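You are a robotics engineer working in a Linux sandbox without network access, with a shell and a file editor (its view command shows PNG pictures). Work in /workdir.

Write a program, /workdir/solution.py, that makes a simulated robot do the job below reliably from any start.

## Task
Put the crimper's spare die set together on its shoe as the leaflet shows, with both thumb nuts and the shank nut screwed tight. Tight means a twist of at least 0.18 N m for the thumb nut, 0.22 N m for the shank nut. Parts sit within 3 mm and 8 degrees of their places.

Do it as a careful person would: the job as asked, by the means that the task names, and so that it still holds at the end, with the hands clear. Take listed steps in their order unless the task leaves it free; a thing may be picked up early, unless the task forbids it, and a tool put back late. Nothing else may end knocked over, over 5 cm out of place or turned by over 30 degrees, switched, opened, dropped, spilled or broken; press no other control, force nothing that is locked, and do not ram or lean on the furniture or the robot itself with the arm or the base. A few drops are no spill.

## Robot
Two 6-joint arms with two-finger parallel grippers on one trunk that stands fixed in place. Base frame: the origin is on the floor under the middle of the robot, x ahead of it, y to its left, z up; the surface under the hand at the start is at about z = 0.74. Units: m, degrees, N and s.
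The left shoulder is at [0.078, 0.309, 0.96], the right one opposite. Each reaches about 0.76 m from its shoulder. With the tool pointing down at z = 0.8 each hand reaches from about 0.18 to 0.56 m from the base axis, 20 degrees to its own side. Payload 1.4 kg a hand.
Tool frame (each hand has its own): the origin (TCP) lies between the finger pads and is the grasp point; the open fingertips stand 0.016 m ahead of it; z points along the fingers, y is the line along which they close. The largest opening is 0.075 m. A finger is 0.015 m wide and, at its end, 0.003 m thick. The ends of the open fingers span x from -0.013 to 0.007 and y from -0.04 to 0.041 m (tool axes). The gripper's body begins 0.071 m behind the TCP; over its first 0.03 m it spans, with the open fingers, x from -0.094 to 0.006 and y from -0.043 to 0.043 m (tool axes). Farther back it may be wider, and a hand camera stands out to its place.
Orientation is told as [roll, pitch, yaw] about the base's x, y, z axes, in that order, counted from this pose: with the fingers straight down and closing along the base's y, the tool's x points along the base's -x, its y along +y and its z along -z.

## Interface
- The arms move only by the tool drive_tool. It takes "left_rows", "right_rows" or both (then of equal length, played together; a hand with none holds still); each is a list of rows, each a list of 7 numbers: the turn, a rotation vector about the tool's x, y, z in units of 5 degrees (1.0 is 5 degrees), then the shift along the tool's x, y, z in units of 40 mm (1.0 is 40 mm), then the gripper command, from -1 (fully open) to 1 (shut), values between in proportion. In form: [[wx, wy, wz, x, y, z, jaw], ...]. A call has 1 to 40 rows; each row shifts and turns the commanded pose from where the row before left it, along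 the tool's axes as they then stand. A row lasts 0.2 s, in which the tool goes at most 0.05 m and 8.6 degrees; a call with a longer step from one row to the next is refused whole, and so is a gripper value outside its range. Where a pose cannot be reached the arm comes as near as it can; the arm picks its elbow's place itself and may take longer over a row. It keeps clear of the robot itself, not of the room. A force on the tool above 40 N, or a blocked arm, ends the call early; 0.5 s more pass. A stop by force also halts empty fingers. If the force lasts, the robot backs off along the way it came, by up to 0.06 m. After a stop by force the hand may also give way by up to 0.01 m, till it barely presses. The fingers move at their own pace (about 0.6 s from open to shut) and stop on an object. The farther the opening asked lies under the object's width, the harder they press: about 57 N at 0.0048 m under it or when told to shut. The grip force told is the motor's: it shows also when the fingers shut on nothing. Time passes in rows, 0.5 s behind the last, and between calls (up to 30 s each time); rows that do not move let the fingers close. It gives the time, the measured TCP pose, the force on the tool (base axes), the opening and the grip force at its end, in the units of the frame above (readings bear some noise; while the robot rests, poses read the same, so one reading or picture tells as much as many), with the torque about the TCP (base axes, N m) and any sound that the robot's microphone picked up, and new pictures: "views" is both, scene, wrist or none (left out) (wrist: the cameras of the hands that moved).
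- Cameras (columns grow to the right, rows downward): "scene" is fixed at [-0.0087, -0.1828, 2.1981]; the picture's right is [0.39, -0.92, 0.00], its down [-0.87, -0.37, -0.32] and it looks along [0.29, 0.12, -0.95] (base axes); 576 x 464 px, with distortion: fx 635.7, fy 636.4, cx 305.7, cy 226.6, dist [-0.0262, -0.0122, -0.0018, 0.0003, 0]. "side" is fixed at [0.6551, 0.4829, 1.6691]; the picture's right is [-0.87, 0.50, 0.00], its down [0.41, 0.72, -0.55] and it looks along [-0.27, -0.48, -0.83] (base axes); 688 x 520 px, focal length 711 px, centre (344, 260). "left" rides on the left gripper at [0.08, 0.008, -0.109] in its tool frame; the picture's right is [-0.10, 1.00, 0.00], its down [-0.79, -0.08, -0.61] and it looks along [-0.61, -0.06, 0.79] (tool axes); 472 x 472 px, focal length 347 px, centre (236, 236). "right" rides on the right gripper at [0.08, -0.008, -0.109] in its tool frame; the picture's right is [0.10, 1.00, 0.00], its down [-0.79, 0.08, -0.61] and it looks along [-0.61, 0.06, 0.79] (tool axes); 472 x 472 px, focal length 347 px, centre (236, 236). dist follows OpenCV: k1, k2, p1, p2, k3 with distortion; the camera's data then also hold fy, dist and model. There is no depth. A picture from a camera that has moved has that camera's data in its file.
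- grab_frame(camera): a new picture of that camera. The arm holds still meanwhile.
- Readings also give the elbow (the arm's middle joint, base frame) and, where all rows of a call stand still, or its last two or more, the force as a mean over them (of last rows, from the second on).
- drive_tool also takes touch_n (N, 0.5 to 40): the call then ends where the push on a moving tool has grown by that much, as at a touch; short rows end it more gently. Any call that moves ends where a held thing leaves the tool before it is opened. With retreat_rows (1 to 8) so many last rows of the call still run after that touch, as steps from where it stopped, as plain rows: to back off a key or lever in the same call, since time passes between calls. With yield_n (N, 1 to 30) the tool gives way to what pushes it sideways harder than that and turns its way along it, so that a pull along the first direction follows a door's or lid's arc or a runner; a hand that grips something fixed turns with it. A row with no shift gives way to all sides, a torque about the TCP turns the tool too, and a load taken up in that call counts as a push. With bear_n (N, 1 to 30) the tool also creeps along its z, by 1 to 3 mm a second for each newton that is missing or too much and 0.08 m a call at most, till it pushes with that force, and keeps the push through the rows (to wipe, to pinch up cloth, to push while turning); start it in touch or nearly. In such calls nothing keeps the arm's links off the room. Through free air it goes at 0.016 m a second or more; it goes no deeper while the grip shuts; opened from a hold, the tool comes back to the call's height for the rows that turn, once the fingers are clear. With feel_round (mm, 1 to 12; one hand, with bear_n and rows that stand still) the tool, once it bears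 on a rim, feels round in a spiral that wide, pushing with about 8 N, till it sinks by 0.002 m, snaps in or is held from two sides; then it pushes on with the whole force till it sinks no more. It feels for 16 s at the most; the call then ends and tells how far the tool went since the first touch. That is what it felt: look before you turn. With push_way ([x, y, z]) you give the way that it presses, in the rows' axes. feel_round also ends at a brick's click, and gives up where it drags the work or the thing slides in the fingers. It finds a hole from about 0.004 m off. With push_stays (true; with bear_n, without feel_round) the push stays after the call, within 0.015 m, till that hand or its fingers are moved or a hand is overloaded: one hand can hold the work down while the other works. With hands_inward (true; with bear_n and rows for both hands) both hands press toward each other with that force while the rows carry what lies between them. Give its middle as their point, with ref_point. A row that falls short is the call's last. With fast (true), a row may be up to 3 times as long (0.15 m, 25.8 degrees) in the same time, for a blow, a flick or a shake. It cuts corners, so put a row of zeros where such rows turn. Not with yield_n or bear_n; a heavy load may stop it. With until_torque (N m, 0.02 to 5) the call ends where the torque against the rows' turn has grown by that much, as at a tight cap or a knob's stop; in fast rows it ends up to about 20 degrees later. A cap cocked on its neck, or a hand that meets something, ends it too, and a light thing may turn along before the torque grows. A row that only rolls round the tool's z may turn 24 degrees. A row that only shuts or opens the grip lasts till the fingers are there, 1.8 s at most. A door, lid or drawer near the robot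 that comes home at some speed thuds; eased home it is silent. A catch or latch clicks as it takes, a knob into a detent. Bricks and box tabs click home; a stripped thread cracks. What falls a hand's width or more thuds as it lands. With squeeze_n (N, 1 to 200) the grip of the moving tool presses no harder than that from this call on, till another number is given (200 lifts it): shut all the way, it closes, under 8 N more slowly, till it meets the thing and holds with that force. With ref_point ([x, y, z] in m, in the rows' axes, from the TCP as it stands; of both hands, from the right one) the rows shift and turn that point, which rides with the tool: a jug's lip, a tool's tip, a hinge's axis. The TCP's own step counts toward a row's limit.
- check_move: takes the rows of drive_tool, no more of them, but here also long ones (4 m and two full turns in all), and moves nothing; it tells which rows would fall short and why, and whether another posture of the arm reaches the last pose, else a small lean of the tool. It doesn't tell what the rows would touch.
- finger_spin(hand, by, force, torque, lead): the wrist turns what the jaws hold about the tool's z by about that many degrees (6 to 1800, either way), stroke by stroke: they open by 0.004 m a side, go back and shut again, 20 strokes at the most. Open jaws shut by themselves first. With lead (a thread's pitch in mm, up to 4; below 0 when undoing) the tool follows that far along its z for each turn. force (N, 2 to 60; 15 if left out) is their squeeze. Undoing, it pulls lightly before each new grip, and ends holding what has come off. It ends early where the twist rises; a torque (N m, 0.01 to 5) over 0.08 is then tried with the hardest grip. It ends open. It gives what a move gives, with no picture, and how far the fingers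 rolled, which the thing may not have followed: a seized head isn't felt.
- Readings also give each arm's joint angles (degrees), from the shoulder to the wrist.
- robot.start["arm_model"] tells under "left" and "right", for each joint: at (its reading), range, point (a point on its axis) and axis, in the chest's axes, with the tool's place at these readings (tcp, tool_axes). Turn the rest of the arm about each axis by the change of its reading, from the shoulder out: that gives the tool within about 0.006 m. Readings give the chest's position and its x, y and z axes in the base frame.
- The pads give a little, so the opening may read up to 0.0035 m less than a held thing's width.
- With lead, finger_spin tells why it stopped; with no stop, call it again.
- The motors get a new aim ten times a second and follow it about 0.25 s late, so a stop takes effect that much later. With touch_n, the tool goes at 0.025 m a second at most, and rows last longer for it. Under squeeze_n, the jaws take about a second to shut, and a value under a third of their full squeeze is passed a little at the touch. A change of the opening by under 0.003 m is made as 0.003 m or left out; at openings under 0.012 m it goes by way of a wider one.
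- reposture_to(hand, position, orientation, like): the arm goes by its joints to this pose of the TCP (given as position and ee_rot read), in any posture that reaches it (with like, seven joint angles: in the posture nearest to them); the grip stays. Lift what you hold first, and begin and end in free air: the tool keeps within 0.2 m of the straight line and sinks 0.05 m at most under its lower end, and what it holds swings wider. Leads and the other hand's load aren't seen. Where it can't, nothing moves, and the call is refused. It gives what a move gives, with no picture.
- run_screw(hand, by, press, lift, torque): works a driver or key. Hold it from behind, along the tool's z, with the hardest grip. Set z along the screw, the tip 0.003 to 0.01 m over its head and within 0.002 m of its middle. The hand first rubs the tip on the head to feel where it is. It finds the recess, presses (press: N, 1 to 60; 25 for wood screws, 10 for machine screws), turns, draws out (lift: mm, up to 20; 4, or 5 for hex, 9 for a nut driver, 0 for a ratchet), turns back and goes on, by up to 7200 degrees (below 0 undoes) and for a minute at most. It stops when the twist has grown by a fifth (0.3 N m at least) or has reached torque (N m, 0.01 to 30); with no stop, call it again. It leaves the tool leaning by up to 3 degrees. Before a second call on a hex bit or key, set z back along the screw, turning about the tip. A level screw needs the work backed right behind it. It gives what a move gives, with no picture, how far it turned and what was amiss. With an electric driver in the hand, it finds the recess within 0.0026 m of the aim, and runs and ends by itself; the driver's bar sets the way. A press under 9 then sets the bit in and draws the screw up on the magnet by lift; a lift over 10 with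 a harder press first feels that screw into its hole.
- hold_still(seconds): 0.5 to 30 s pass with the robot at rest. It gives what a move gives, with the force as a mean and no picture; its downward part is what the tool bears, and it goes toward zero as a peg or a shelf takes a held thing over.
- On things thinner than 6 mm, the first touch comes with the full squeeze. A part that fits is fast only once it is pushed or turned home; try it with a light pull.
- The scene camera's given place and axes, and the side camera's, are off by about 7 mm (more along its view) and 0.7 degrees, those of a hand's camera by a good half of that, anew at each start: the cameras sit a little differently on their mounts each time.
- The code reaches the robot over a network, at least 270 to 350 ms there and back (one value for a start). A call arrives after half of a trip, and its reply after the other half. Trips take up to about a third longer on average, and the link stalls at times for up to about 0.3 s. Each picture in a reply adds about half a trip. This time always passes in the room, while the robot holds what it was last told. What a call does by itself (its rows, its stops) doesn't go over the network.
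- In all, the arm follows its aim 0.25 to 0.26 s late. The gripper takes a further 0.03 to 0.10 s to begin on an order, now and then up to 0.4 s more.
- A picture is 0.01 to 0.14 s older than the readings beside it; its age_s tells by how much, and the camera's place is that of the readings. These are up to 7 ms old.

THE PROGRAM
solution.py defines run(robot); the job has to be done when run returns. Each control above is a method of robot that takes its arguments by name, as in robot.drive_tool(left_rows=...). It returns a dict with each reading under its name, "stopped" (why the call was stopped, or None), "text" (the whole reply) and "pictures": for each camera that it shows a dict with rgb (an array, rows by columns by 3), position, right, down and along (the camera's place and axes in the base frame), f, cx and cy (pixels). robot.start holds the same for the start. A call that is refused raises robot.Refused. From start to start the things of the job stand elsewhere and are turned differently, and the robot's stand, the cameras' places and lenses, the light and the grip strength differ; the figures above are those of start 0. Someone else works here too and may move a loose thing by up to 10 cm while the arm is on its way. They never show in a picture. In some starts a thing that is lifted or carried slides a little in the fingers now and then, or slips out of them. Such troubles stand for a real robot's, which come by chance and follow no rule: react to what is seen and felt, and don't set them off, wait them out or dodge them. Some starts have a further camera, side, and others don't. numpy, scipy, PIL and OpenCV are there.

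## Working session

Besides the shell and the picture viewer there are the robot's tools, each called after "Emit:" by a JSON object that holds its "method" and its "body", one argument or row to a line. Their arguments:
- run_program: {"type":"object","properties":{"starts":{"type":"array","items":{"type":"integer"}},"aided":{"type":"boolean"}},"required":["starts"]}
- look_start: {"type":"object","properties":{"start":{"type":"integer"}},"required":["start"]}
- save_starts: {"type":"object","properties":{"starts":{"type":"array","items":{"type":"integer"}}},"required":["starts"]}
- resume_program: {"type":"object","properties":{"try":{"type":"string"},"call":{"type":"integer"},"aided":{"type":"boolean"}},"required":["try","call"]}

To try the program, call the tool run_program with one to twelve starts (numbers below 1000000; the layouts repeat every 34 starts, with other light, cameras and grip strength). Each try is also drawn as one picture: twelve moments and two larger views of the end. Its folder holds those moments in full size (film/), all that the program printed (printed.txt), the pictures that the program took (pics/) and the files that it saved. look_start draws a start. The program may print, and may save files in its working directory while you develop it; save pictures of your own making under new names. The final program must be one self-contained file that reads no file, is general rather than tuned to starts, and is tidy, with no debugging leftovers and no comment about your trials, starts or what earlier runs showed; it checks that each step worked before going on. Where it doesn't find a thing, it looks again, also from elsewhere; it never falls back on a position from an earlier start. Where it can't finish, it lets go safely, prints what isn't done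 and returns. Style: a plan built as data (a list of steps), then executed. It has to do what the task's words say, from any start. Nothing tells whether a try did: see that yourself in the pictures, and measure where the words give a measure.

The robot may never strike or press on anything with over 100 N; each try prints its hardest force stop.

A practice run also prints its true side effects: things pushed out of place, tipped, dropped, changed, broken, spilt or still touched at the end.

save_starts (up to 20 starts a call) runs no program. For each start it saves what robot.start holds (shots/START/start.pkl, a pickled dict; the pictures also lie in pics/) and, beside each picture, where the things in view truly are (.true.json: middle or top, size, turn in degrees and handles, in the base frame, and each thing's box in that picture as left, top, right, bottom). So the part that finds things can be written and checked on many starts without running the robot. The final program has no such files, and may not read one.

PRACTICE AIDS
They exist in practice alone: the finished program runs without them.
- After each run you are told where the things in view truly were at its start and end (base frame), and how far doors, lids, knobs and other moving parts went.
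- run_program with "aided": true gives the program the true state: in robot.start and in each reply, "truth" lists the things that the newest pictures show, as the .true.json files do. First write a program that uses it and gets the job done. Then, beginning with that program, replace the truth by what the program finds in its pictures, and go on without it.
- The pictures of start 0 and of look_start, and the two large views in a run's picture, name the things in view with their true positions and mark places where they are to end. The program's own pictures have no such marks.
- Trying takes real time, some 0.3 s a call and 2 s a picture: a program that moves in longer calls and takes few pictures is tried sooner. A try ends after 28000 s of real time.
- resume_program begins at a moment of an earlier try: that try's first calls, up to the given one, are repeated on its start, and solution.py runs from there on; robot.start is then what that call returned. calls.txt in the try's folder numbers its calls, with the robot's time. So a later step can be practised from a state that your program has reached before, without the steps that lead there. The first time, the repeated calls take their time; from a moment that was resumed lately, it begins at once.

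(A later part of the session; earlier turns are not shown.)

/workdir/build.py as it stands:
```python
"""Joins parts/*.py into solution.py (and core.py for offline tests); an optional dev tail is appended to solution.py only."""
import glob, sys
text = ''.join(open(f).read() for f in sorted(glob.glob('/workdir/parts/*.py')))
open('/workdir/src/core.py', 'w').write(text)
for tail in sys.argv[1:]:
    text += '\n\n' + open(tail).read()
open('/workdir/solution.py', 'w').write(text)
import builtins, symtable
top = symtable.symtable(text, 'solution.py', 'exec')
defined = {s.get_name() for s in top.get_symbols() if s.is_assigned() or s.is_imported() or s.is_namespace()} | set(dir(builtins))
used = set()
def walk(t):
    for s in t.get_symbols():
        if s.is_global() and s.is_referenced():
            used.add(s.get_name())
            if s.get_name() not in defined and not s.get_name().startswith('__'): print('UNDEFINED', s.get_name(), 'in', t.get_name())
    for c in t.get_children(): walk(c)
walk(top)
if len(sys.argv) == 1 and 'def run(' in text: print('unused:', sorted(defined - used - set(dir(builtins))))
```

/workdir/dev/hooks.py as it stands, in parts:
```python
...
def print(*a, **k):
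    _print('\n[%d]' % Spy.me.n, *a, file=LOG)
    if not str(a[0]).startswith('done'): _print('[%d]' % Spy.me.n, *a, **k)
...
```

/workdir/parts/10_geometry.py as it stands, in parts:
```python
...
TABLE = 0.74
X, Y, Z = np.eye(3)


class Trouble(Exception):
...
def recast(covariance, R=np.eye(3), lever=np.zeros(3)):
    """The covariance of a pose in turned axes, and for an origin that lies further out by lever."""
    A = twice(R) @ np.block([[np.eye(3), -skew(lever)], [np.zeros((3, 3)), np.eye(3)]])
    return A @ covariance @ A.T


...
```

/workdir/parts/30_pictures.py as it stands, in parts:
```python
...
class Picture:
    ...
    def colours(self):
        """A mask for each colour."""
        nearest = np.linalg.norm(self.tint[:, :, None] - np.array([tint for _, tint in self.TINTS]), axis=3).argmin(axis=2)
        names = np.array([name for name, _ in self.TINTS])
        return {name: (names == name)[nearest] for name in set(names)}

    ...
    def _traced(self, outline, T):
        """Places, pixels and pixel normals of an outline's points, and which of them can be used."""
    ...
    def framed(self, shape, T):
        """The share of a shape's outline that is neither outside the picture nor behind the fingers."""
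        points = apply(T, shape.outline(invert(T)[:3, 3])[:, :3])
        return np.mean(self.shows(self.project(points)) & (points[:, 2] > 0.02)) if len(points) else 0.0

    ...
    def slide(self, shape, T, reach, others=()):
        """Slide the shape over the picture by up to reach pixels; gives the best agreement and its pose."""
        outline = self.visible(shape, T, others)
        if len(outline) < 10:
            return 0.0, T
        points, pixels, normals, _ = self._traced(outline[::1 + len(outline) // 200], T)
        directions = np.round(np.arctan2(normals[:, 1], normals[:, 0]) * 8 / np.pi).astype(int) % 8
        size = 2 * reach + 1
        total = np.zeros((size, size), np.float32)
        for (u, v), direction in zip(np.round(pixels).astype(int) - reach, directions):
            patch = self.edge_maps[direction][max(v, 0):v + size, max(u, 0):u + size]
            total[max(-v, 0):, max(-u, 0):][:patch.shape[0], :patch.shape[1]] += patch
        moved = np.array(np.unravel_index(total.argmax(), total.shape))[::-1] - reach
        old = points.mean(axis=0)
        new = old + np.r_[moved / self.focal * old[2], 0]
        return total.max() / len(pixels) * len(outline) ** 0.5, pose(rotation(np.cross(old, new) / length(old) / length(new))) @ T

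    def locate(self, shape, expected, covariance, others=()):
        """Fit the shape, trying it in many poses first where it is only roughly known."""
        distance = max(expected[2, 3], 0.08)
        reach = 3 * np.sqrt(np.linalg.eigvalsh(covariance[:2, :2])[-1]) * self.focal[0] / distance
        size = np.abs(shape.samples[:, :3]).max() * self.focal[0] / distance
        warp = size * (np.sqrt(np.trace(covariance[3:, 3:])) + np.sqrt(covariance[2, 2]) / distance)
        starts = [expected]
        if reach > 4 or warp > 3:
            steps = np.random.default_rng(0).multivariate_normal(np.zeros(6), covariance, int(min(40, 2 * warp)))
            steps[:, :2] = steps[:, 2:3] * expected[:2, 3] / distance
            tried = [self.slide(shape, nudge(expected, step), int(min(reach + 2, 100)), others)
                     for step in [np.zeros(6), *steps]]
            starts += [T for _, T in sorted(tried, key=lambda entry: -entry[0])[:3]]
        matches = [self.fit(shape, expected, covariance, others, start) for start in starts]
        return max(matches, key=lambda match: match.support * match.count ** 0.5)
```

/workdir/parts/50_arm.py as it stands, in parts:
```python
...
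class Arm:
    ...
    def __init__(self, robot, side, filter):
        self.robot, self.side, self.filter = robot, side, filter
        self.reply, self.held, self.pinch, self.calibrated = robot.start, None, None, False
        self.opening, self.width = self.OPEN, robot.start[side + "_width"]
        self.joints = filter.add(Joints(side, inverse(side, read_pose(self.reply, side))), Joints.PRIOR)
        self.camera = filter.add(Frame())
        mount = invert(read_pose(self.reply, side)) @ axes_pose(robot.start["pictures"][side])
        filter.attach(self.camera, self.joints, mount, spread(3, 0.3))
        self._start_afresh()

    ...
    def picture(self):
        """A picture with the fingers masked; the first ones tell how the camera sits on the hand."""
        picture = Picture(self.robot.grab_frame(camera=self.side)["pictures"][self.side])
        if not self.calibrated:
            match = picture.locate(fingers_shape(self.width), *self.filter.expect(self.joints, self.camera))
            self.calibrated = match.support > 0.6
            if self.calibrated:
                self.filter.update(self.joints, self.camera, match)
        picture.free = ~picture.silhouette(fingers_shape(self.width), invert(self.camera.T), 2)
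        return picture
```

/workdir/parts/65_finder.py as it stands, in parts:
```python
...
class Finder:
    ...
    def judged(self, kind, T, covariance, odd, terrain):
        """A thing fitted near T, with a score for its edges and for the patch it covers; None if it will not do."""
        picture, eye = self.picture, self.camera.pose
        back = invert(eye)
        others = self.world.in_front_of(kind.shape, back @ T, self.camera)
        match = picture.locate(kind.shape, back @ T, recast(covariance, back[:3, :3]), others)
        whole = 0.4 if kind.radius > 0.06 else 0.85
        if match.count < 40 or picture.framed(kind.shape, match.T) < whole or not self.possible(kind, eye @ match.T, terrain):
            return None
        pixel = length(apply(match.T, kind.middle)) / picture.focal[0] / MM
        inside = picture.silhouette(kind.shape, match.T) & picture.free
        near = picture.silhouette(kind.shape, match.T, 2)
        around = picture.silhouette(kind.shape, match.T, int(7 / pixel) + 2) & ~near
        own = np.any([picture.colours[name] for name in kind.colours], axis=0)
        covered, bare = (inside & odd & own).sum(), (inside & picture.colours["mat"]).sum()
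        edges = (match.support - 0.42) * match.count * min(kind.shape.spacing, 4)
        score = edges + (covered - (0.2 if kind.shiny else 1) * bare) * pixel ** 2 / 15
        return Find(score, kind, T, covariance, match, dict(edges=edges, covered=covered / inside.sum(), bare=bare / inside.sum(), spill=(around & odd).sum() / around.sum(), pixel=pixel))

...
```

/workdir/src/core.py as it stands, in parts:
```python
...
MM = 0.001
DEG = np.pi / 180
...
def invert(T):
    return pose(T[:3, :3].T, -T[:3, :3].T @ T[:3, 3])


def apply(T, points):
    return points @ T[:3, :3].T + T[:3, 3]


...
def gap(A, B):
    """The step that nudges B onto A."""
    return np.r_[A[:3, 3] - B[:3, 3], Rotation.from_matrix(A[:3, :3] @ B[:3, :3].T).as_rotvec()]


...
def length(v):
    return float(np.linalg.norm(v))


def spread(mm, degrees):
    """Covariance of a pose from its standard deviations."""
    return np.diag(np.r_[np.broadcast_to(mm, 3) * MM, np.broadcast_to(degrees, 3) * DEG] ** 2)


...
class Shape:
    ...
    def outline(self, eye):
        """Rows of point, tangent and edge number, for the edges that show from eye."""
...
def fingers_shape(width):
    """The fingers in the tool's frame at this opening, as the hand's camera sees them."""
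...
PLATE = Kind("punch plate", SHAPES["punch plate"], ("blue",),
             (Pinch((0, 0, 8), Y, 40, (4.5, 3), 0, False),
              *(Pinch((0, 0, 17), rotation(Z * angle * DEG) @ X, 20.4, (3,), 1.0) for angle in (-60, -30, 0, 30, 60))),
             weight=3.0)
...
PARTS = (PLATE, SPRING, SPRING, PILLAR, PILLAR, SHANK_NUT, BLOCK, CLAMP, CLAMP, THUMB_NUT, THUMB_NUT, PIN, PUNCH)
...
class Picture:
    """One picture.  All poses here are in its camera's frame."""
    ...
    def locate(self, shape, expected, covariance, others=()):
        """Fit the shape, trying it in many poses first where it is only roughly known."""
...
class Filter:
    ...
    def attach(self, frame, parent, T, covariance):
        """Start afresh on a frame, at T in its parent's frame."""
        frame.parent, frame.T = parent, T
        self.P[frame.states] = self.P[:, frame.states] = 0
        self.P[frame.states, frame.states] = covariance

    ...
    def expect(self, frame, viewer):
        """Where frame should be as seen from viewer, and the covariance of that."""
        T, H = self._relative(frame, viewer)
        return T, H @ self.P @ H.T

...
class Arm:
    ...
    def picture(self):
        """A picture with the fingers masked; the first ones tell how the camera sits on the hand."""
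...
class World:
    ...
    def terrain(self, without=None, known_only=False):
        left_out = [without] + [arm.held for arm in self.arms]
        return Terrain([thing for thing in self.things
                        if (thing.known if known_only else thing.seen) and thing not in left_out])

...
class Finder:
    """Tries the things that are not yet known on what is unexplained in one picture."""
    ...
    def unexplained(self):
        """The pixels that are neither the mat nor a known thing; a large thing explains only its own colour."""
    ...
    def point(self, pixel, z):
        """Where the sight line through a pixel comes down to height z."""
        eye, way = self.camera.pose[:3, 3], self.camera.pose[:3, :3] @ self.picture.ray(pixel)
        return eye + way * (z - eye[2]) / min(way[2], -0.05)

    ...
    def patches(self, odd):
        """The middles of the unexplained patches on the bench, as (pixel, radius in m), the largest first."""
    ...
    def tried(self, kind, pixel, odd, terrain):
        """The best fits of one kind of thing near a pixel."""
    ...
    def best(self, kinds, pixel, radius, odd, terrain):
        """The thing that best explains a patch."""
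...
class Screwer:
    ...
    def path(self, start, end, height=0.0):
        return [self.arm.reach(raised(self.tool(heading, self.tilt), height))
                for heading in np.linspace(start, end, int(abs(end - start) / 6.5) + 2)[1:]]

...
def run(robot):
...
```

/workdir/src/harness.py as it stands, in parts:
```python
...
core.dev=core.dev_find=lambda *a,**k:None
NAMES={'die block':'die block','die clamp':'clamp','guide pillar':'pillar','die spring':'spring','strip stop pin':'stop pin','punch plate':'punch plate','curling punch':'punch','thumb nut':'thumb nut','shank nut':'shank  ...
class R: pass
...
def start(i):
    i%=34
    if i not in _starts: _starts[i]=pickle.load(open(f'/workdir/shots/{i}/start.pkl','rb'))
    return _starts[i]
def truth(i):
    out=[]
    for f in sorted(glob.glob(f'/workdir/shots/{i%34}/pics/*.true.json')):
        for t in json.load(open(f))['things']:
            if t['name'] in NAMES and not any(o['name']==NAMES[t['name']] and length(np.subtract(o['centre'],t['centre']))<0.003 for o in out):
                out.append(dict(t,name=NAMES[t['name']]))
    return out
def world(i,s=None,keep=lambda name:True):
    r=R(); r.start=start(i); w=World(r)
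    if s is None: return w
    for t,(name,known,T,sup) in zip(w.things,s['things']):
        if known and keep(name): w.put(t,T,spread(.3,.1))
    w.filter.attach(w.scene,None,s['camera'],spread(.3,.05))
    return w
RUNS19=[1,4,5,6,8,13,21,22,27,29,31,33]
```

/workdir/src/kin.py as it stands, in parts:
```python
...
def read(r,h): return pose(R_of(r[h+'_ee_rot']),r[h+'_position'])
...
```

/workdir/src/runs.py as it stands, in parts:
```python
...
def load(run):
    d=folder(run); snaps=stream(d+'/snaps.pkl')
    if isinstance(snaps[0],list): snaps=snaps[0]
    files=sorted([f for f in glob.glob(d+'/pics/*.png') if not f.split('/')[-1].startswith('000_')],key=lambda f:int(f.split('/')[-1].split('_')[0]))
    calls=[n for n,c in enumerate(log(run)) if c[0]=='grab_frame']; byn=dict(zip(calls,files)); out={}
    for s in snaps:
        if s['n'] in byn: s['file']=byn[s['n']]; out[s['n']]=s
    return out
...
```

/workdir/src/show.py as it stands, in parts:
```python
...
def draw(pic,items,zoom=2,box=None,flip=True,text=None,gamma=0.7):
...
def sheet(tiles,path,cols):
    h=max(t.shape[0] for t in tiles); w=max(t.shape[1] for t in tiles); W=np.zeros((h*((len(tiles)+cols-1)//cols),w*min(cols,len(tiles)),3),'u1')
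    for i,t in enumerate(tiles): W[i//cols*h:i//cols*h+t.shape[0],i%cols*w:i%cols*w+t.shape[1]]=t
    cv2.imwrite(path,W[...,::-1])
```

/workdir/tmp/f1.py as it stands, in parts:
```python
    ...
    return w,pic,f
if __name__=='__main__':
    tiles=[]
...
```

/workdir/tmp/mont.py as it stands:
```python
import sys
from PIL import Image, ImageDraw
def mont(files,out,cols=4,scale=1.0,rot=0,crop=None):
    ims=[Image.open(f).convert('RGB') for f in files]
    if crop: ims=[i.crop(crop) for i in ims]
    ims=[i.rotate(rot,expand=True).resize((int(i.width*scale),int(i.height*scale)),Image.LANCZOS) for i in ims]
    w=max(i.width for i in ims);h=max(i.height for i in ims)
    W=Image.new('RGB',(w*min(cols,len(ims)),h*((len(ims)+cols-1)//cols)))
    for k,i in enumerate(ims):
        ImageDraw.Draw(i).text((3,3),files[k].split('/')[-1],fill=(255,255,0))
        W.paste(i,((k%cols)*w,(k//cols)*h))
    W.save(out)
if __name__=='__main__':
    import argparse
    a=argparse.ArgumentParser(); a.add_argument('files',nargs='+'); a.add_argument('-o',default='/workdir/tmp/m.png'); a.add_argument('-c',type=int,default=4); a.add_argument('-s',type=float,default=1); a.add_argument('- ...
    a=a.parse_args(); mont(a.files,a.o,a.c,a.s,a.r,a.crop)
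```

```bash
cd /workdir && cat > tmp/c2.py <<'EOF'
import sys; sys.path.insert(0,'/workdir/src')
from harness import *
tiles=[]
i=31
S=runs.load('019_%d'%i); w=world(i); arm=w.arms[0]
for n,s in [(n,s) for n,s in S.items() if s['side']==arm.side][:2]:
    p=runs.picture(s); p.free[:]=True
    T,C=w.filter.expect(arm.joints,arm.camera)
    m=p.locate(fingers_shape(s['width']),T,C)
    print(s['width'],p.focal,p.centre,p.distortion,arm.camera.T[:3,3], start(i)['pictures']['left']['f'])
    tiles.append(show.draw(p,[(fingers_shape(s['width']),m.T),(fingers_shape(s['width']),T,(255,255,0))],2))
show.sheet(tiles,'tmp/m.png',2)
EOF
python tmp/c2.py
```

```text
0.075 [347. 347.] [235.5 235.5] [0. 0. 0. 0. 0.] [ 0.08062173  0.00745897 -0.10974088] 347.0
0.075 [347. 347.] [235.5 235.5] [0. 0. 0. 0. 0.] [ 0.08062173  0.00745897 -0.10974088] 347.0
```

View /workdir/tmp/m.png

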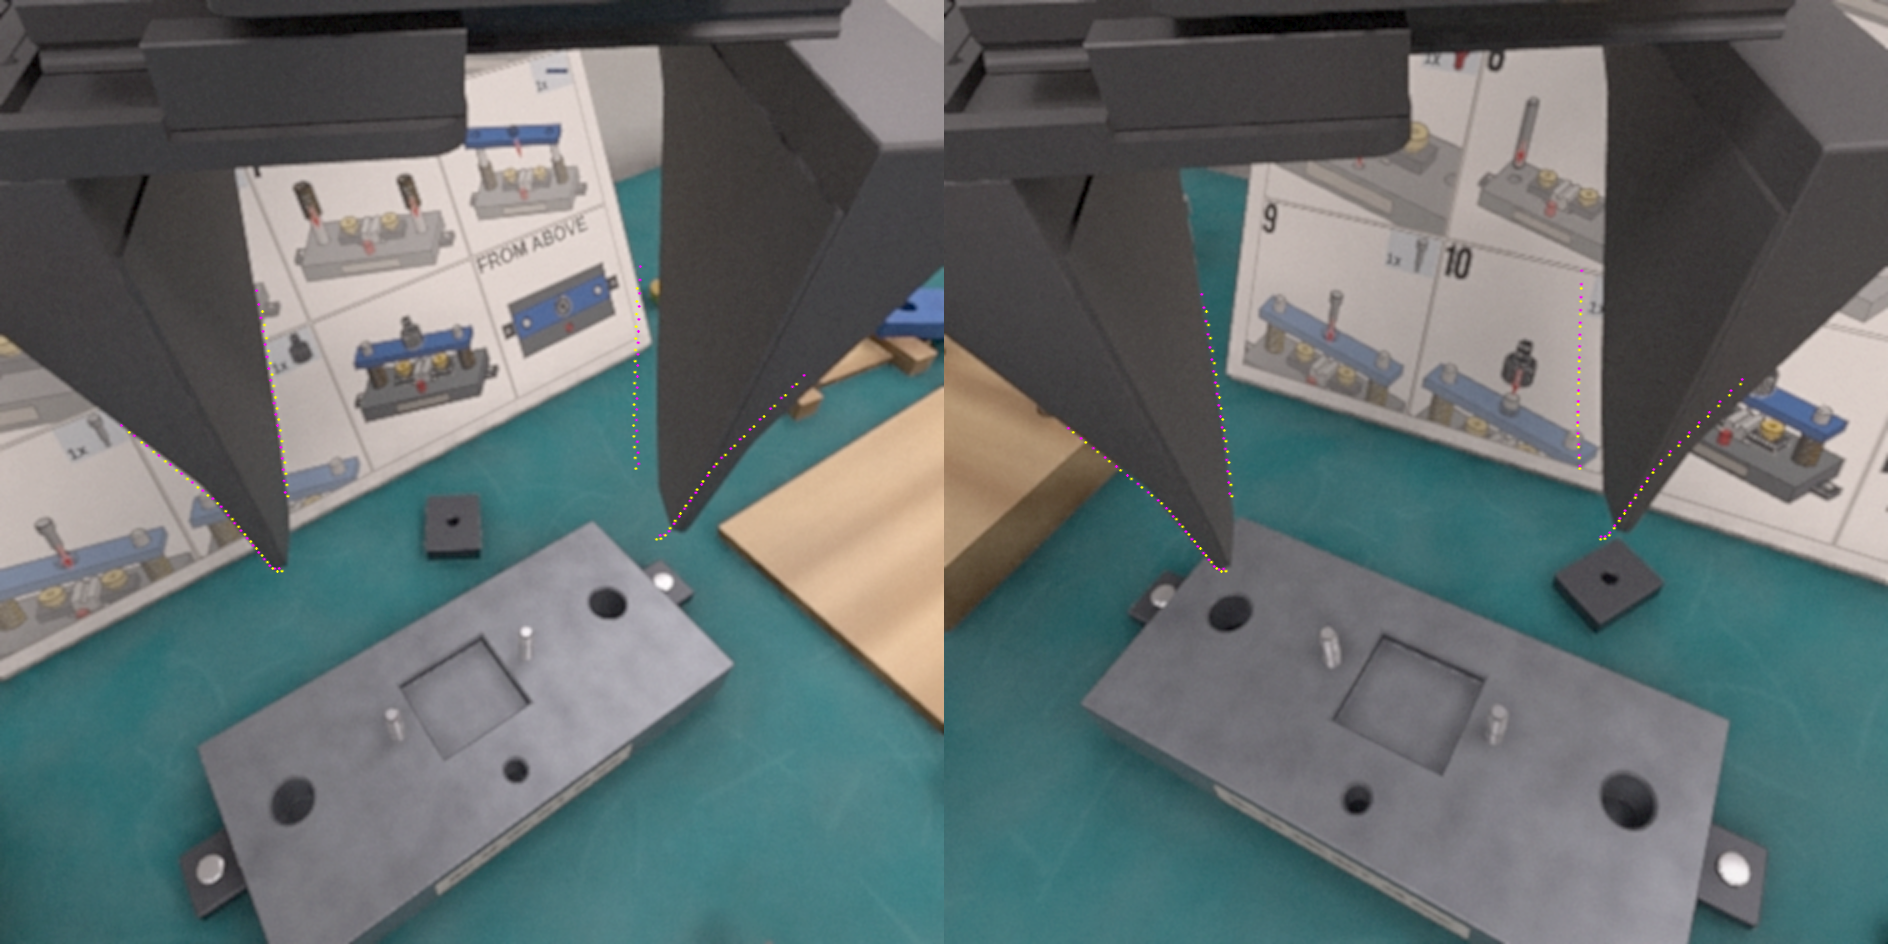

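```bash
cd /workdir && cat > tmp/c3.py <<'EOF'
import sys; sys.path.insert(0,'/workdir/src')
from harness import *
U=np.repeat([MM,DEG],3); res=[]
for i in range(34):
    w=world(i)
    for arm in w.arms:
        p=Picture(start(i)['pictures'][arm.side]); out=[]
        for sd in (3,6):
            w.filter.attach(arm.camera,arm.joints,arm.camera.T,spread(sd,.3))
            m=p.locate(fingers_shape(.075),*w.filter.expect(arm.joints,arm.camera))
            g=gap(invert(m.T),arm.camera.T)/U; g[:3]=g[:3]@arm.camera.T[:3,:3]
            out.append('%.2f %s'%(m.support,np.round(g,1)))
        res.append(g)
        if m.support<.75 or length(g[:3])>6.5: print(i,arm.side,*out)
print(np.std(res,axis=0),np.mean(res,axis=0))
S=runs.load('019_31'); w=world(31); arm=w.arms[0];w.filter.attach(arm.camera,arm.joints,arm.camera.T,spread(6,.3))
for s in S.values():
    if s['side']=='left':
        p=runs.picture(s); p.free[:]=True; m=p.locate(fingers_shape(.075),*w.filter.expect(arm.joints,arm.camera)); print(m.support,gap(invert(m.T),arm.camera.T)/U)
EOF
python tmp/c3.py
```

```text
2 right 0.76 [ -2.7  -0.6 -12.1   0.    0.1   0. ] 0.82 [ -2.7  -0.5 -12.8  -0.    0.    0.1]
3 right 0.83 [ 5.4 -0.3  8.5  0.   0.1 -0.2] 0.83 [ 5.7 -0.3  8.6  0.1  0.1 -0.1]
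7 right 0.80 [-0.8 -1.2  6.4  0.2 -0.  -0.1] 0.81 [-0.9 -1.3  6.5  0.2 -0.  -0.1]
11 left 0.61 [-1.8 -1.8  9.2 -0.   0.2  0.1] 0.82 [-1.9 -2.3 10.9 -0.2  0.2  0. ]
13 left 0.83 [ 3.   5.2  6.3 -0.1 -0.  -0.1] 0.83 [ 3.1  5.3  6.4 -0.1  0.  -0.1]
19 right 0.83 [ 2.5 -1.7 -7.3 -0.1  0.  -0.1] 0.82 [ 2.7 -1.7 -7.4 -0.   0.  -0. ]
23 left 0.81 [ 1.3 -5.1 -3.6 -0.1 -0.1  0. ] 0.82 [ 1.4 -5.3 -3.5 -0.  -0.2  0.1]
24 left 0.82 [-4.5 -3.4 -8.4 -0.1  0.2  0.1] 0.82 [-4.8 -3.5 -8.5 -0.1  0.1  0.1]
25 right 0.84 [ 2.  -0.2  6.9  0.  -0.  -0. ] 0.85 [ 2.  -0.2  7.   0.  -0.  -0. ]
26 left 0.50 [-0.2  0.4  3.2 -0.  -0.1  0. ] 0.83 [ 1.6 -1.1 11.9 -0.3 -0.   0.1]
28 left 0.73 [-2.5 -4.1 -4.   0.1  0.2  0. ] 0.72 [-2.6 -4.3 -4.   0.   0.1 -0. ]
30 right 0.84 [-4.9  3.4  2.   0.  -0.1  0.1] 0.84 [-5.2  3.5  2.  -0.  -0.   0.1]
31 left 0.49 [ 3.5 -1.8  3.3 -0.2 -0.  -0. ] 0.85 [ 1.7 -2.  10.3 -0.3  0.1  0.1]
32 left 0.82 [ 0.2  2.6  7.8 -0.1 -0.1  0.1] 0.82 [ 0.2  2.6  7.9 -0.1 -0.1  0.1]
32 right 0.83 [ 3.1  2.5 -7.5  0.1 -0.  -0.1] 0.84 [ 3.2  2.6 -7.7  0.1  0.  -0.1]
[2.4440256  2.21084823 4.43841204 0.18161783 0.08126625 0.08956912] [-0.26345266 -0.24425958  0.52729051  0.00516622 -0.01612908 -0.00730906]
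0.8118581531764846 [-4.83984776  1.19535447  9.49495511 -0.33061585  0.11420691  0.1597408 ]
0.7782150108958852 [-4.83502742  1.22103347  9.37926172 -0.32458511  0.11642005  0.12984152]
```

```bash
cd /workdir && python - <<'EOF'
import re
p='parts/50_arm.py'; s=open(p).read()
s=s.replace("filter.attach(self.camera, self.joints, mount, spread(3, 0.3))","filter.attach(self.camera, self.joints, mount, recast(spread((3, 3, 7), 0.3), mount[:3, :3]))")
s=s.replace("self.calibrated = match.support > 0.6","self.calibrated = match.support > 0.68")
open(p,'w').write(s)
p='parts/30_pictures.py'; s=open(p).read()
s=s.replace("np.random.default_rng(0).multivariate_normal","CHANCE.multivariate_normal")
open(p,'w').write(s)
p='parts/10_geometry.py'; s=open(p).read()
s=s.replace("X, Y, Z = np.eye(3)\n","X, Y, Z = np.eye(3)\nCHANCE = np.random.default_rng(0)\n")
open(p,'w').write(s)
EOF
python build.py dev/hooks.py
cat > tmp/d1.py <<'EOF'
import os; os.environ['OMP_NUM_THREADS']=os.environ['OPENBLAS_NUM_THREADS']='1'
import sys; sys.path.insert(0,'/workdir/src')
from harness import *
cv2.setNumThreads(1)
from multiprocessing import Pool
def job(a):
    i,n=a; s=runs.load('019_%d'%i)[n]; w=world(i,s,lambda name:name not in('punch plate',)); p=runs.picture(s); f=Finder(w,p,w.scene)
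    t=time.time(); odd=f.unexplained(); ter=w.terrain(known_only=True); out=[]
    for pixel,radius in f.patches(odd):
        finds=[]; tried=f.tried
        def spy(*a):
            for x in tried(*a):
                if x: finds.append(x)
                yield x
        f.tried=spy; f.best(set(PARTS),pixel,radius,odd,ter); f.tried=tried
        out.append(dict(i=i,n=n,pixel=pixel,radius=radius,point=f.point(pixel,TABLE+.01),finds=[dict(kind=x.kind.name,score=x.score,T=s['camera']@x.match.T,support=x.match.support,count=x.match.count,**x.more) for x in finds]))
    return out,time.time()-t
if __name__=='__main__':
    jobs=[]
    for i in RUNS19:
        S=runs.load('019_%d'%i); ns=[n for n,s in S.items() if s['side']!='scene']; jobs+=[(i,n) for n in ns[:22]]
    print(len(jobs),flush=True)
    jobs=jobs[::int(sys.argv[1])]
    with Pool(2) as P: r=P.map(job,jobs,1)
    pickle.dump([x for o,t in r for x in o],open('tmp/d1.pkl','wb')); print(np.mean([t for o,t in r]),sum(len(o) for o,t in r))
EOF
time python tmp/d1.py 20
```

```text
217
9.007059465755116 117
real	0m58.862s
user	1m39.865s
sys	0m0.491s
```

```bash
cd /workdir && cat > tmp/p1.py <<'EOF'
import sys; sys.path.insert(0,'/workdir/tmp')
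from d1 import *
import cProfile,pstats
S=runs.load('019_29'); ns=[n for n,s in S.items() if s['side']!='scene']
cProfile.run('r=[job((29,n)) for n in ns[5:8]]','tmp/prof')
pstats.Stats('tmp/prof').sort_stats('cumtime').print_stats(28)
EOF
python tmp/p1.py | cut -c1-150 | tail -36
```

```text
         27576707 function calls (27514909 primitive calls) in 52.441 seconds

   Ordered by: cumulative time
   List reduced from 412 to 28 due to restriction <28>

   ncalls  tottime  percall  cumtime  percall filename:lineno(function)
        1    0.000    0.000   52.446   52.446 {built-in method builtins.exec}
        1    0.000    0.000   52.446   52.446 <string>:1(<module>)
        3    0.002    0.001   52.446   17.482 /workdir/tmp/d1.py:6(job)
       21    0.025    0.001   51.830    2.468 /workdir/src/core.py:1284(best)
      490    0.010    0.000   51.750    0.106 /workdir/tmp/d1.py:11(spy)
      490    0.032    0.000   51.741    0.106 /workdir/src/core.py:1273(tried)
    21704   15.286    0.001   37.115    0.002 /workdir/src/core.py:627(slide)
      392    0.025    0.000   32.850    0.084 /workdir/src/core.py:1254(judged)
      392    0.096    0.000   32.107    0.082 /workdir/src/core.py:644(locate)
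91106/58424    0.078    0.000   17.877    0.000 {built-in method builtins.sorted}
    10992    0.030    0.000   17.818    0.002 /workdir/src/core.py:1278(<genexpr>)
    24787    0.452    0.000   16.943    0.001 /workdir/src/core.py:555(visible)
     1568    1.040    0.001   12.351    0.008 /workdir/src/core.py:586(fit)
    56358    0.229    0.000    9.066    0.000 /workdir/src/core.py:261(hides)
    25147    1.756    0.000    8.904    0.000 /workdir/src/core.py:267(outline)
   128468    5.190    0.000    8.795    0.000 /workdir/src/core.py:175(crossed)
    54972    1.142    0.000    7.020    0.000 /workdir/src/core.py:546(_traced)
   580585    4.852    0.000    4.852    0.000 {method 'reduce' of 'numpy.ufunc' objects}
     8862    1.234    0.000    4.324    0.000 /workdir/src/core.py:568(_nearest_edges)
    55332    0.941    0.000    2.487    0.000 /workdir/src/core.py:528(shows)
    35448    0.536    0.000    2.128    0.000 /workdir/src/core.py:573(<genexpr>)
   154413    0.091    0.000    1.912    0.000 {method 'max' of 'numpy.ndarray' objects}
   129370    0.071    0.000    1.768    0.000 {method 'min' of 'numpy.ndarray' objects}
```

```bash
cd /workdir && python - <<'EOF'
p='parts/30_pictures.py'; s=open(p).read()
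s=s.replace("self._traced(outline[::1 + len(outline) // 200], T)","self._traced(outline[::1 + len(outline) // 120], T)")
open(p,'w').write(s)
p='parts/65_finder.py'; s=open(p).read()
s=s.replace("pixel=pixel))","pixel=pixel, framed=picture.framed(kind.shape, match.T), light=np.median(picture.image[inside][:, 1]) / np.median(picture.image[picture.colours['mat']][:, 1]), own=(inside & own).sum() / inside.sum(), odd=(inside & odd).sum() / inside.sum(), area=inside.sum()))")
open(p,'w').write(s)
EOF
python build.py dev/hooks.py; nohup python tmp/d1.py 1 > tmp/d1.out 2>&1 &
sleep 2; cd /workdir; python tmp/mont.py runs/019_start{4,6,21,33}/ov_0005.jpg -c 2 -s 0.75 -o tmp/m.png; for i in 1 4 5 6 8 13 21 22 27 29 33; do echo $i $(grep -E "FOUND|weak" runs/019_start$i/dev.txt | awk '{print $2,$3,($3=="punch"?$5:$4)}' | uniq | tr '\n' ';'); done
```

```text
1 FOUND shoe 0.80;FOUND leaflet 0.67;FOUND board 0.93;FOUND holder 0.89;FOUND rest 0.80;FOUND punch 0.88;
4 FOUND shoe 0.76;FOUND leaflet 0.75;FOUND board 0.84;FOUND holder 0.87;weak rest 0.65;weak rest 0.66;FOUND carton 0.73;FOUND punch 0.83;
5 FOUND shoe 0.84;FOUND leaflet 0.75;FOUND board 0.91;FOUND holder 0.83;FOUND carton 0.74;weak rest 0.65;FOUND punch 0.68;
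6 FOUND shoe 0.74;FOUND leaflet 0.69;FOUND board 0.84;FOUND holder 0.75;FOUND carton 0.68;weak punch 0.62;
8 FOUND shoe 0.85;FOUND leaflet 0.74;FOUND board 0.79;FOUND holder 0.85;FOUND carton 0.71;weak rest 0.62;FOUND punch 0.82;
13 FOUND shoe 0.82;FOUND leaflet 0.70;FOUND board 0.85;FOUND holder 0.73;FOUND carton 0.81;FOUND rest 0.79;FOUND punch 0.84;
21 FOUND shoe 0.74;FOUND leaflet 0.68;FOUND board 0.79;weak holder 0.65;FOUND carton 0.80;FOUND rest 0.73;FOUND punch 0.73;
22 FOUND shoe 0.75;FOUND leaflet 0.84;FOUND board 0.93;FOUND holder 0.72;FOUND punch 0.80;
27 FOUND shoe 0.71;FOUND leaflet 0.73;FOUND board 0.89;FOUND carton 0.72;FOUND holder 0.85;FOUND punch 0.81;
29 FOUND shoe 0.70;FOUND leaflet 0.84;FOUND board 0.91;FOUND holder 0.69;FOUND rest 0.72;FOUND punch 0.76;
33 FOUND shoe 0.71;FOUND leaflet 0.56;FOUND board 0.79;FOUND holder 0.86;FOUND carton 0.81;weak punch 0.60;weak punch 0.59;
```

View /workdir/tmp/m.png

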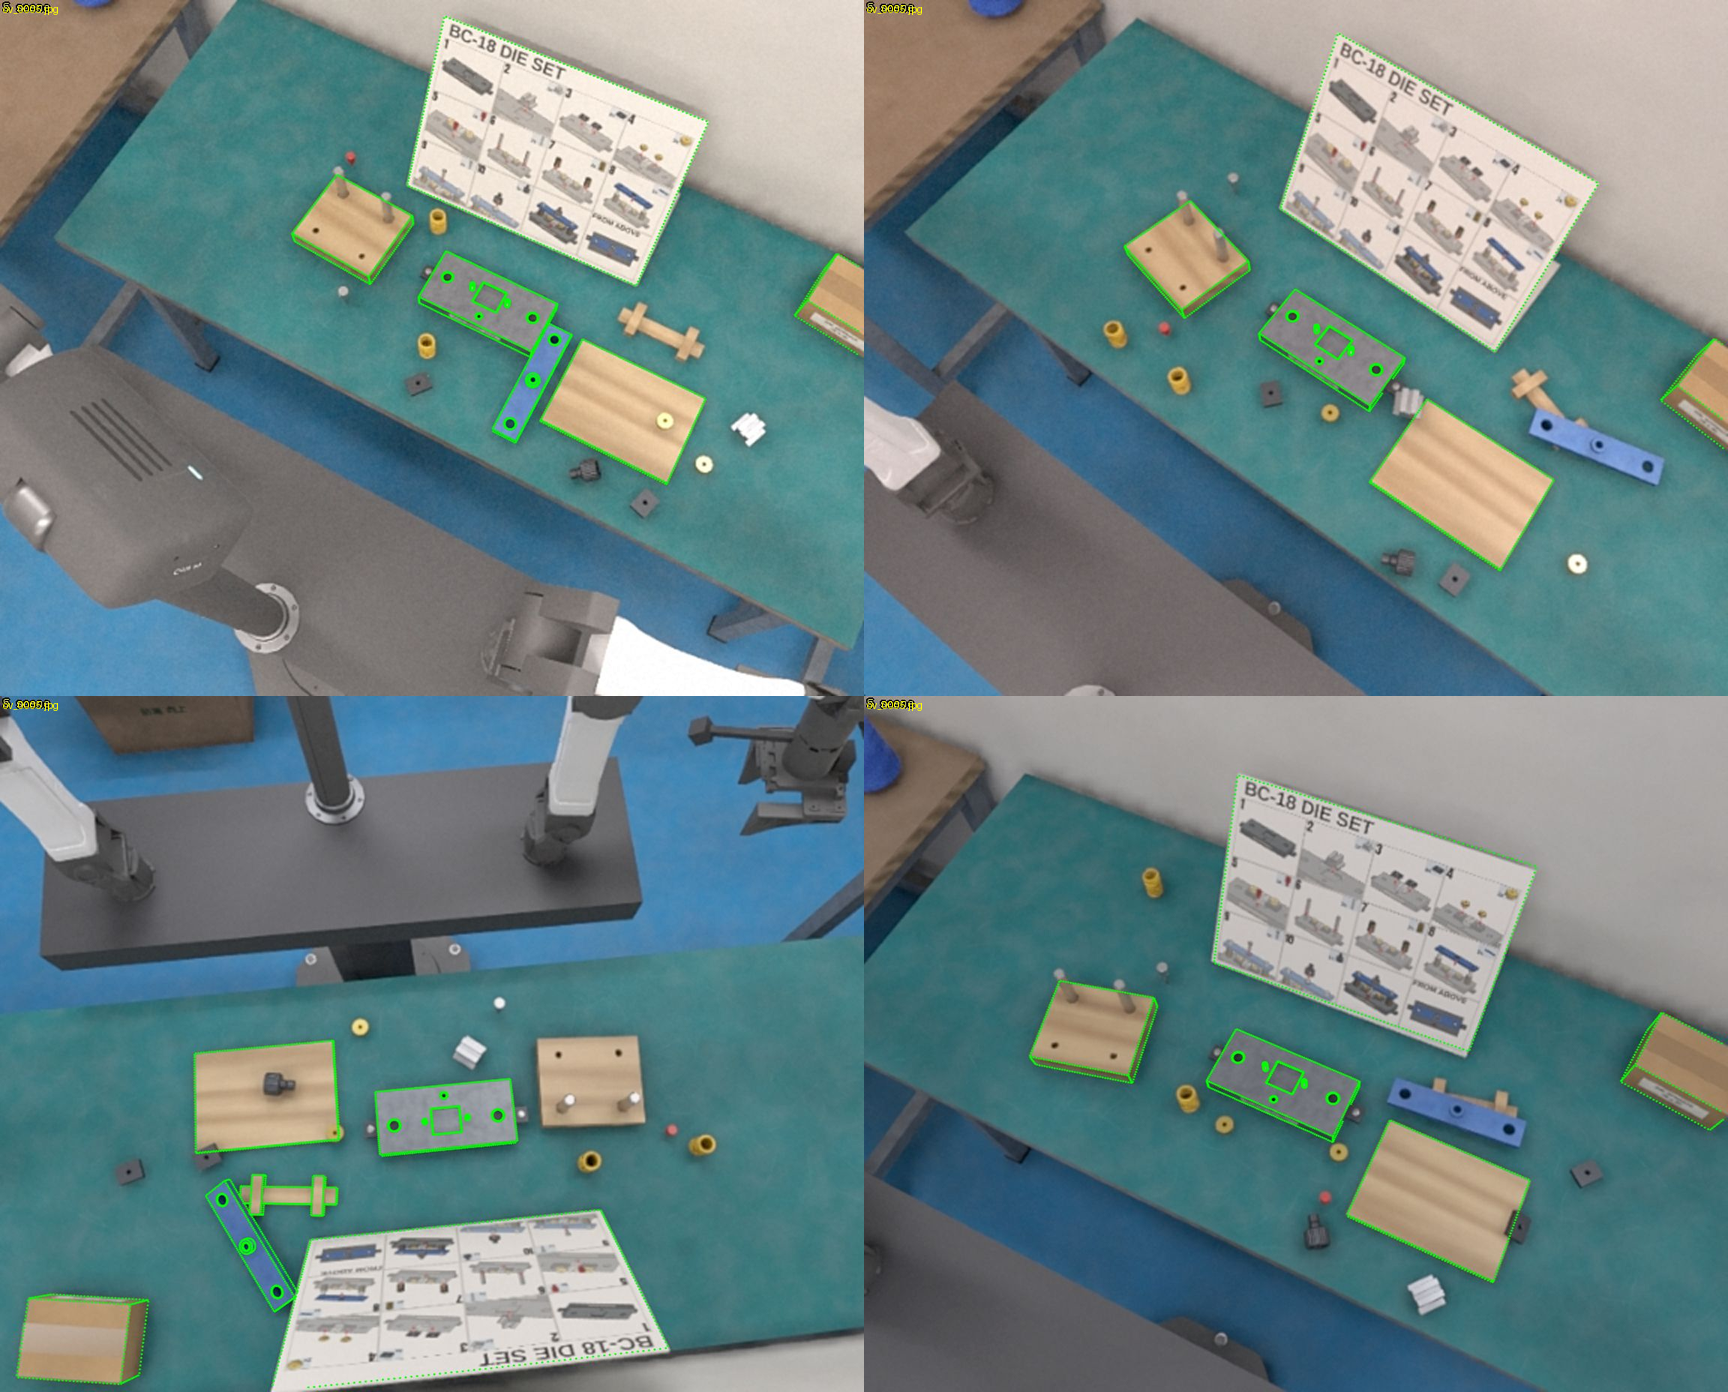

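```bash
cd /workdir && cat > tmp/d2.py <<'EOF'
import sys; sys.path.insert(0,'/workdir/src')
from harness import *
KINDS={k.name:k for k in PARTS}
def label(i,x):
    k=KINDS[x['kind']]; mid=apply(x['T'],k.middle); tilt=np.degrees(np.arccos(np.clip(x['T'][2,2],-1,1)))
    if k.reversible: tilt=min(tilt,180-tilt)
    x['tilt']=tilt; x['mid']=mid
    near=min([t for t in truth_(i) if t['name'] in KINDS],key=lambda t:length((mid-t['centre'])[:2]))
    x['near']=near['name'] if length((mid-near['centre'])[:2])<.03 else None
    ts=[t for t in truth_(i) if t['name']==x['kind'] and length((mid-t['centre'])[:2])<(.016 if k is not PLATE else .025)]
    if not ts: return 'false'
    x['id']=(i,x['kind'],tuple(ts[0]['centre'])); x['true_tilt']=ts[0].get('tilt',0)
    tt=ts[0].get('tilt',0)
    if k.reversible: tt=min(tt,180-tt)
    return 'true' if abs(tt-tilt)<10 else 'pose'
_t={}
def truth_(i):
    if i not in _t: _t[i]=truth(i)
    return _t[i]
def data(f='tmp/d1.pkl'):
    D=pickle.load(open(f,'rb'))
    for p in D:
        for x in p['finds']: x['label']=label(p['i'],x); x['i']=p['i']; x['n']=p['n']
    return D
EOF
sleep 560; cat tmp/d1.out
```

```text
217
```

```bash
cd /workdir && for k in $(seq 56); do if [ $(wc -l < tmp/d1.out) -ge 2 ]; then break; fi; sleep 10; done; cat tmp/d1.out
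```

```text
217
```

```bash
cd /workdir && for k in $(seq 56); do if [ $(wc -l < tmp/d1.out) -ge 2 ]; then break; fi; sleep 10; done; cat tmp/d1.out; cat > tmp/d3.py <<'EOF'
import sys; sys.path.insert(0,'/workdir/tmp')
from d2 import *
D=data(); B=[max(p['finds'],key=lambda x:x['score']) for p in D if p['finds']]
print(len(D),len(B))
q=lambda v:' '.join('%5.2f'%a for a in np.percentile(v,[5,25,50,75,95])) if len(v) else ''
for k in KINDS:
    for lab in('true','pose','false'):
        X_=[x for x in B if x['kind']==k and x['label']==lab]
        if X_: print('%-12s%-5s%4d'%(k,lab,len(X_)),'sup',q([x['support'] for x in X_]),'|cov',q([x['covered'] for x in X_]),'|spill',q([x['spill'] for x in X_]),'|light',q([x['light'] for x in X_]))
EOF
python tmp/d3.py
```

```text
217
11.080004054829821 1794
1794 1279
punch plate true  184 sup  0.40  0.46  0.52  0.74  0.84 |cov  0.90  0.96  0.98  0.99  1.00 |spill  0.00  0.01  0.12  0.17  0.23 |light  0.88  0.98  1.05  1.16  1.30
punch plate pose   10 sup  0.37  0.42  0.43  0.46  0.47 |cov  0.97  0.97  0.98  0.99  0.99 |spill  0.06  0.07  0.07  0.09  0.10 |light  0.86  0.88  0.89  0.90  0.91
punch plate false 142 sup  0.20  0.24  0.31  0.38  0.52 |cov  0.00  0.03  0.56  0.80  0.98 |spill  0.06  0.12  0.22  0.44  0.79 |light  0.64  0.89  0.99  1.05  1.24
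spring      true   74 sup  0.60  0.65  0.69  0.72  0.77 |cov  0.87  0.94  0.97  0.98  1.00 |spill  0.00  0.00  0.01  0.02  0.07 |light  0.94  1.04  1.16  1.25  1.35
spring      pose    2 sup  0.53  0.54  0.55  0.57  0.58 |cov  0.59  0.65  0.73  0.81  0.87 |spill  0.03  0.06  0.10  0.14  0.16 |light  0.96  0.99  1.02  1.04  1.07
spring      false  10 sup  0.22  0.28  0.28  0.31  0.47 |cov  0.00  0.09  0.42  0.44  0.56 |spill  0.00  0.00  0.04  0.11  0.16 |light  0.66  0.83  0.93  1.03  1.09
pillar      true   31 sup  0.51  0.66  0.75  0.76  0.84 |cov  0.16  0.40  0.47  0.50  0.51 |spill  0.01  0.01  0.01  0.01  0.05 |light  1.08  1.10  1.13  1.18  1.20
pillar      pose    1 sup  0.41  0.41  0.41  0.41  0.41 |cov  1.00  1.00  1.00  1.00  1.00 |spill  0.86  0.86  0.86  0.86  0.86 |light  1.43  1.43  1.43  1.43  1.43
pillar      false 118 sup  0.32  0.42  0.44  0.49  0.58 |cov  0.00  0.07  0.46  0.80  1.00 |spill  0.02  0.15  0.30  0.52  0.70 |light  0.48  0.74  1.05  1.29  1.57
shank nut   true   20 sup  0.45  0.55  0.62  0.71  0.79 |cov  0.60  0.79  0.84  0.88  0.92 |spill  0.00  0.00  0.03  0.06  0.22 |light  0.43  0.46  0.49  0.53  0.58
shank nut   pose    2 sup  0.41  0.43  0.45  0.48  0.50 |cov  0.56  0.56  0.56  0.56  0.56 |spill  0.33  0.33  0.34  0.35  0.36 |light  0.59  0.59  0.60  0.60  0.61
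shank nut   false  31 sup  0.34  0.42  0.49  0.52  0.55 |cov  0.02  0.08  0.15  0.40  0.74 |spill  0.06  0.10  0.14  0.26  0.64 |light  0.50  0.59  0.83  0.90  1.61
die block   true   39 sup  0.67  0.73  0.75  0.78  0.80 |cov  0.77  0.84  0.90  0.96  0.98 |spill  0.00  0.00  0.00  0.00  0.01 |light  0.92  1.40  1.64  1.79  2.40
die block   pose    1 sup  0.50  0.50  0.50  0.50  0.50 |cov  0.86  0.86  0.86  0.86  0.86 |spill  0.23  0.23  0.23  0.23  0.23 |light  1.43  1.43  1.43  1.43  1.43
die block   false 103 sup  0.35  0.44  0.48  0.53  0.60 |cov  0.00  0.01  0.02  0.21  0.59 |spill  0.01  0.06  0.14  0.25  0.36 |light  0.51  0.84  1.00  1.10  1.45
clamp       true   74 sup  0.70  0.74  0.78  0.80  0.83 |cov  0.74  0.81  0.86  0.91  0.94 |spill  0.00  0.00  0.00  0.00  0.04 |light  0.51  0.63  0.68  0.75  0.95
clamp       false 105 sup  0.32  0.46  0.55  0.63  0.68 |cov  0.00  0.03  0.11  0.28  0.95 |spill  0.03  0.05  0.12  0.28  0.66 |light  0.45  0.62  0.96  1.12  1.41
thumb nut   true   73 sup  0.63  0.68  0.72  0.75  0.80 |cov  0.91  0.93  0.95  0.96  0.99 |spill  0.00  0.00  0.00  0.00  0.04 |light  1.21  1.40  1.53  1.89  2.66
thumb nut   pose    8 sup  0.43  0.44  0.57  0.59  0.62 |cov  0.89  0.91  0.94  0.97  0.99 |spill  0.00  0.00  0.02  0.04  0.07 |light  1.40  1.55  1.60  1.95  2.85
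thumb nut   false 106 sup  0.24  0.31  0.40  0.48  0.61 |cov  0.01  0.14  0.69  0.97  1.00 |spill  0.02  0.10  0.28  0.45  0.56 |light  0.48  0.76  0.97  1.21  1.52
stop pin    true   38 sup  0.61  0.65  0.70  0.73  0.81 |cov  0.73  0.81  0.84  0.85  0.90 |spill  0.00  0.00  0.01  0.02  0.05 |light  0.43  0.48  0.54  0.60  0.66
stop pin    false   4 sup  0.49  0.60  0.66  0.67  0.68 |cov  0.12  0.62  0.82  0.84  0.86 |spill  0.10  0.11  0.12  0.12  0.13 |light  0.52  0.54  0.54  0.58  0.67
punch       true   14 sup  0.56  0.57  0.64  0.65  0.69 |cov  0.39  0.52  0.58  0.64  0.73 |spill  0.00  0.00  0.00  0.02  0.09 |light  0.77  0.81  0.97  1.22  1.47
punch       false  89 sup  0.24  0.28  0.32  0.36  0.43 |cov  0.00  0.03  0.12  0.44  0.73 |spill  0.02  0.06  0.10  0.24  0.43 |light  0.43  0.61  0.79  1.02  1.60
```

```bash
cd /workdir && cat > tmp/d4.py <<'EOF'
import sys; sys.path.insert(0,'/workdir/tmp')
from d2 import *
D=data(sys.argv[1] if len(sys.argv)>1 else 'tmp/d1.pkl'); B=[max(p['finds'],key=lambda x:x['score']) for p in D if p['finds']]
def ok(x): return x['support']>.53 and x['covered']>(.3 if KINDS[x['kind']].shiny else .6) and x['spill']<.3
def line(x): return '%d:%d %s %s near=%s sup %.2f cov %.2f bare %.2f spill %.2f light %.2f px %.2f tilt %.0f/%s framed %.2f'%(x['i'],x['n'],x['label'],x['kind'],x['near'],x['support'],x['covered'],x['bare'],x['spill'],x['light'],x['pixel'],x['tilt'],x.get('true_tilt'),x['framed'])
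def tile(x,box=240,zoom=3):
    s=runs.load('019_%d'%x['i'])[x['n']]; p=runs.picture(s)
    return show.draw(p,[(KINDS[x['kind']].shape,invert(s['camera'])@x['T'])],zoom,box,text='%d:%d %s %.2f'%(x['i'],x['n'],x['kind'],x['support']))
if __name__=='__main__':
    bad=[x for x in B if x['label']!='true' and ok(x) and x['kind']!='punch plate']
    for x in bad: print(line(x))
    show.sheet([tile(x) for x in bad[:32]],'tmp/m.png',8)
    for i in RUNS19:
        if i==31: continue
        out=[]
        for t in truth_(i):
            if t['name'] in KINDS:
                X_=[x for x in B if x.get('id')==(i,t['name'],tuple(t['centre'])) and x['label']=='true']
                b=max(X_,key=lambda x:x['support'],default=None)
                if b is None or b['support']<.63 or b['spill']>.1: out.append('%s %s'%(t['name'],'-' if b is None else '%.2f/%.2f'%(b['support'],b['spill'])))
        print(i,out)
EOF
python tmp/d4.py
```

```text
1:20 false thumb nut near=thumb nut sup 0.77 cov 1.00 bare 0.00 spill 0.00 light 2.06 px 0.83 tilt 0/None framed 1.00
1:37 false pillar near=None sup 0.62 cov 0.77 bare 0.01 spill 0.03 light 0.89 px 1.12 tilt 86/None framed 0.87
1:43 false die block near=None sup 0.53 cov 0.31 bare 0.65 spill 0.29 light 0.98 px 0.90 tilt 90/None framed 1.00
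5:36 false thumb nut near=thumb nut sup 0.79 cov 0.94 bare 0.06 spill 0.00 light 1.17 px 0.91 tilt 0/None framed 1.00
5:45 false stop pin near=stop pin sup 0.67 cov 0.86 bare 0.00 spill 0.12 light 0.55 px 0.89 tilt 0/None framed 1.00
5:49 false stop pin near=stop pin sup 0.65 cov 0.82 bare 0.00 spill 0.13 light 0.54 px 1.08 tilt 0/None framed 1.00
5:49 false pillar near=pillar sup 0.72 cov 0.48 bare 0.02 spill 0.08 light 1.17 px 0.81 tilt 0/None framed 1.00
5:51 false pillar near=pillar sup 0.76 cov 0.49 bare 0.01 spill 0.07 light 1.09 px 0.78 tilt 0/None framed 1.00
5:51 false stop pin near=stop pin sup 0.68 cov 0.83 bare 0.00 spill 0.10 light 0.52 px 1.05 tilt 0/None framed 1.00
6:47 false spring near=spring sup 0.60 cov 0.62 bare 0.33 spill 0.17 light 0.95 px 1.13 tilt 90/None framed 1.00
13:24 false thumb nut near=spring sup 0.54 cov 0.99 bare 0.01 spill 0.02 light 0.78 px 1.01 tilt 0/None framed 0.89
13:28 false thumb nut near=shank nut sup 0.59 cov 0.89 bare 0.00 spill 0.28 light 0.57 px 0.85 tilt 67/None framed 0.99
21:7 pose thumb nut near=thumb nut sup 0.61 cov 0.96 bare 0.03 spill 0.03 light 2.32 px 1.09 tilt 177/0 framed 1.00
21:9 pose thumb nut near=thumb nut sup 0.58 cov 0.92 bare 0.08 spill 0.00 light 1.58 px 1.00 tilt 180/0 framed 0.88
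21:31 false thumb nut near=thumb nut sup 0.77 cov 0.99 bare 0.01 spill 0.02 light 1.52 px 0.89 tilt 1/None framed 1.00
22:42 false pillar near=None sup 0.58 cov 0.42 bare 0.04 spill 0.09 light 1.07 px 0.81 tilt 81/None framed 0.90
27:18 false clamp near=shank nut sup 0.54 cov 0.81 bare 0.09 spill 0.29 light 0.55 px 0.72 tilt 86/None framed 1.00
29:34 false thumb nut near=spring sup 0.55 cov 1.00 bare 0.00 spill 0.06 light 1.00 px 1.13 tilt 0/None framed 1.00
29:34 false clamp near=pillar sup 0.58 cov 0.68 bare 0.01 spill 0.05 light 0.90 px 0.91 tilt 90/None framed 1.00
29:34 pose thumb nut near=thumb nut sup 0.57 cov 0.89 bare 0.11 spill 0.02 light 1.46 px 0.73 tilt 48/0 framed 1.00
29:39 pose thumb nut near=thumb nut sup 0.57 cov 1.00 bare 0.00 spill 0.06 light 3.13 px 0.77 tilt 180/0 framed 1.00
33:22 pose thumb nut near=thumb nut sup 0.63 cov 0.98 bare 0.02 spill 0.08 light 1.37 px 1.05 tilt 178/0 framed 1.00
33:51 false thumb nut near=None sup 0.56 cov 0.78 bare 0.02 spill 0.02 light 1.30 px 0.85 tilt 7/None framed 1.00
1 ['pillar -', 'spring 0.71/0.37', 'punch 0.63/0.00', 'thumb nut 0.61/0.00']
4 ['pillar -', 'stop pin -', 'punch -', 'shank nut 0.59/0.03']
5 ['pillar -', 'pillar -', 'stop pin -', 'punch plate 0.58/0.02']
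6 ['pillar -', 'pillar -', 'punch plate 0.51/0.08', 'punch -', 'shank nut 0.63/0.00']
8 ['punch 0.55/0.03']
13 ['shank nut 0.54/0.11']
21 ['pillar 0.48/0.66', 'pillar -', 'punch -']
22 ['punch plate 0.59/0.14']
27 ['punch plate 0.52/0.22', 'punch -', 'shank nut 0.62/0.04']
29 []
33 ['punch plate 0.53/0.17', 'shank nut -']
```

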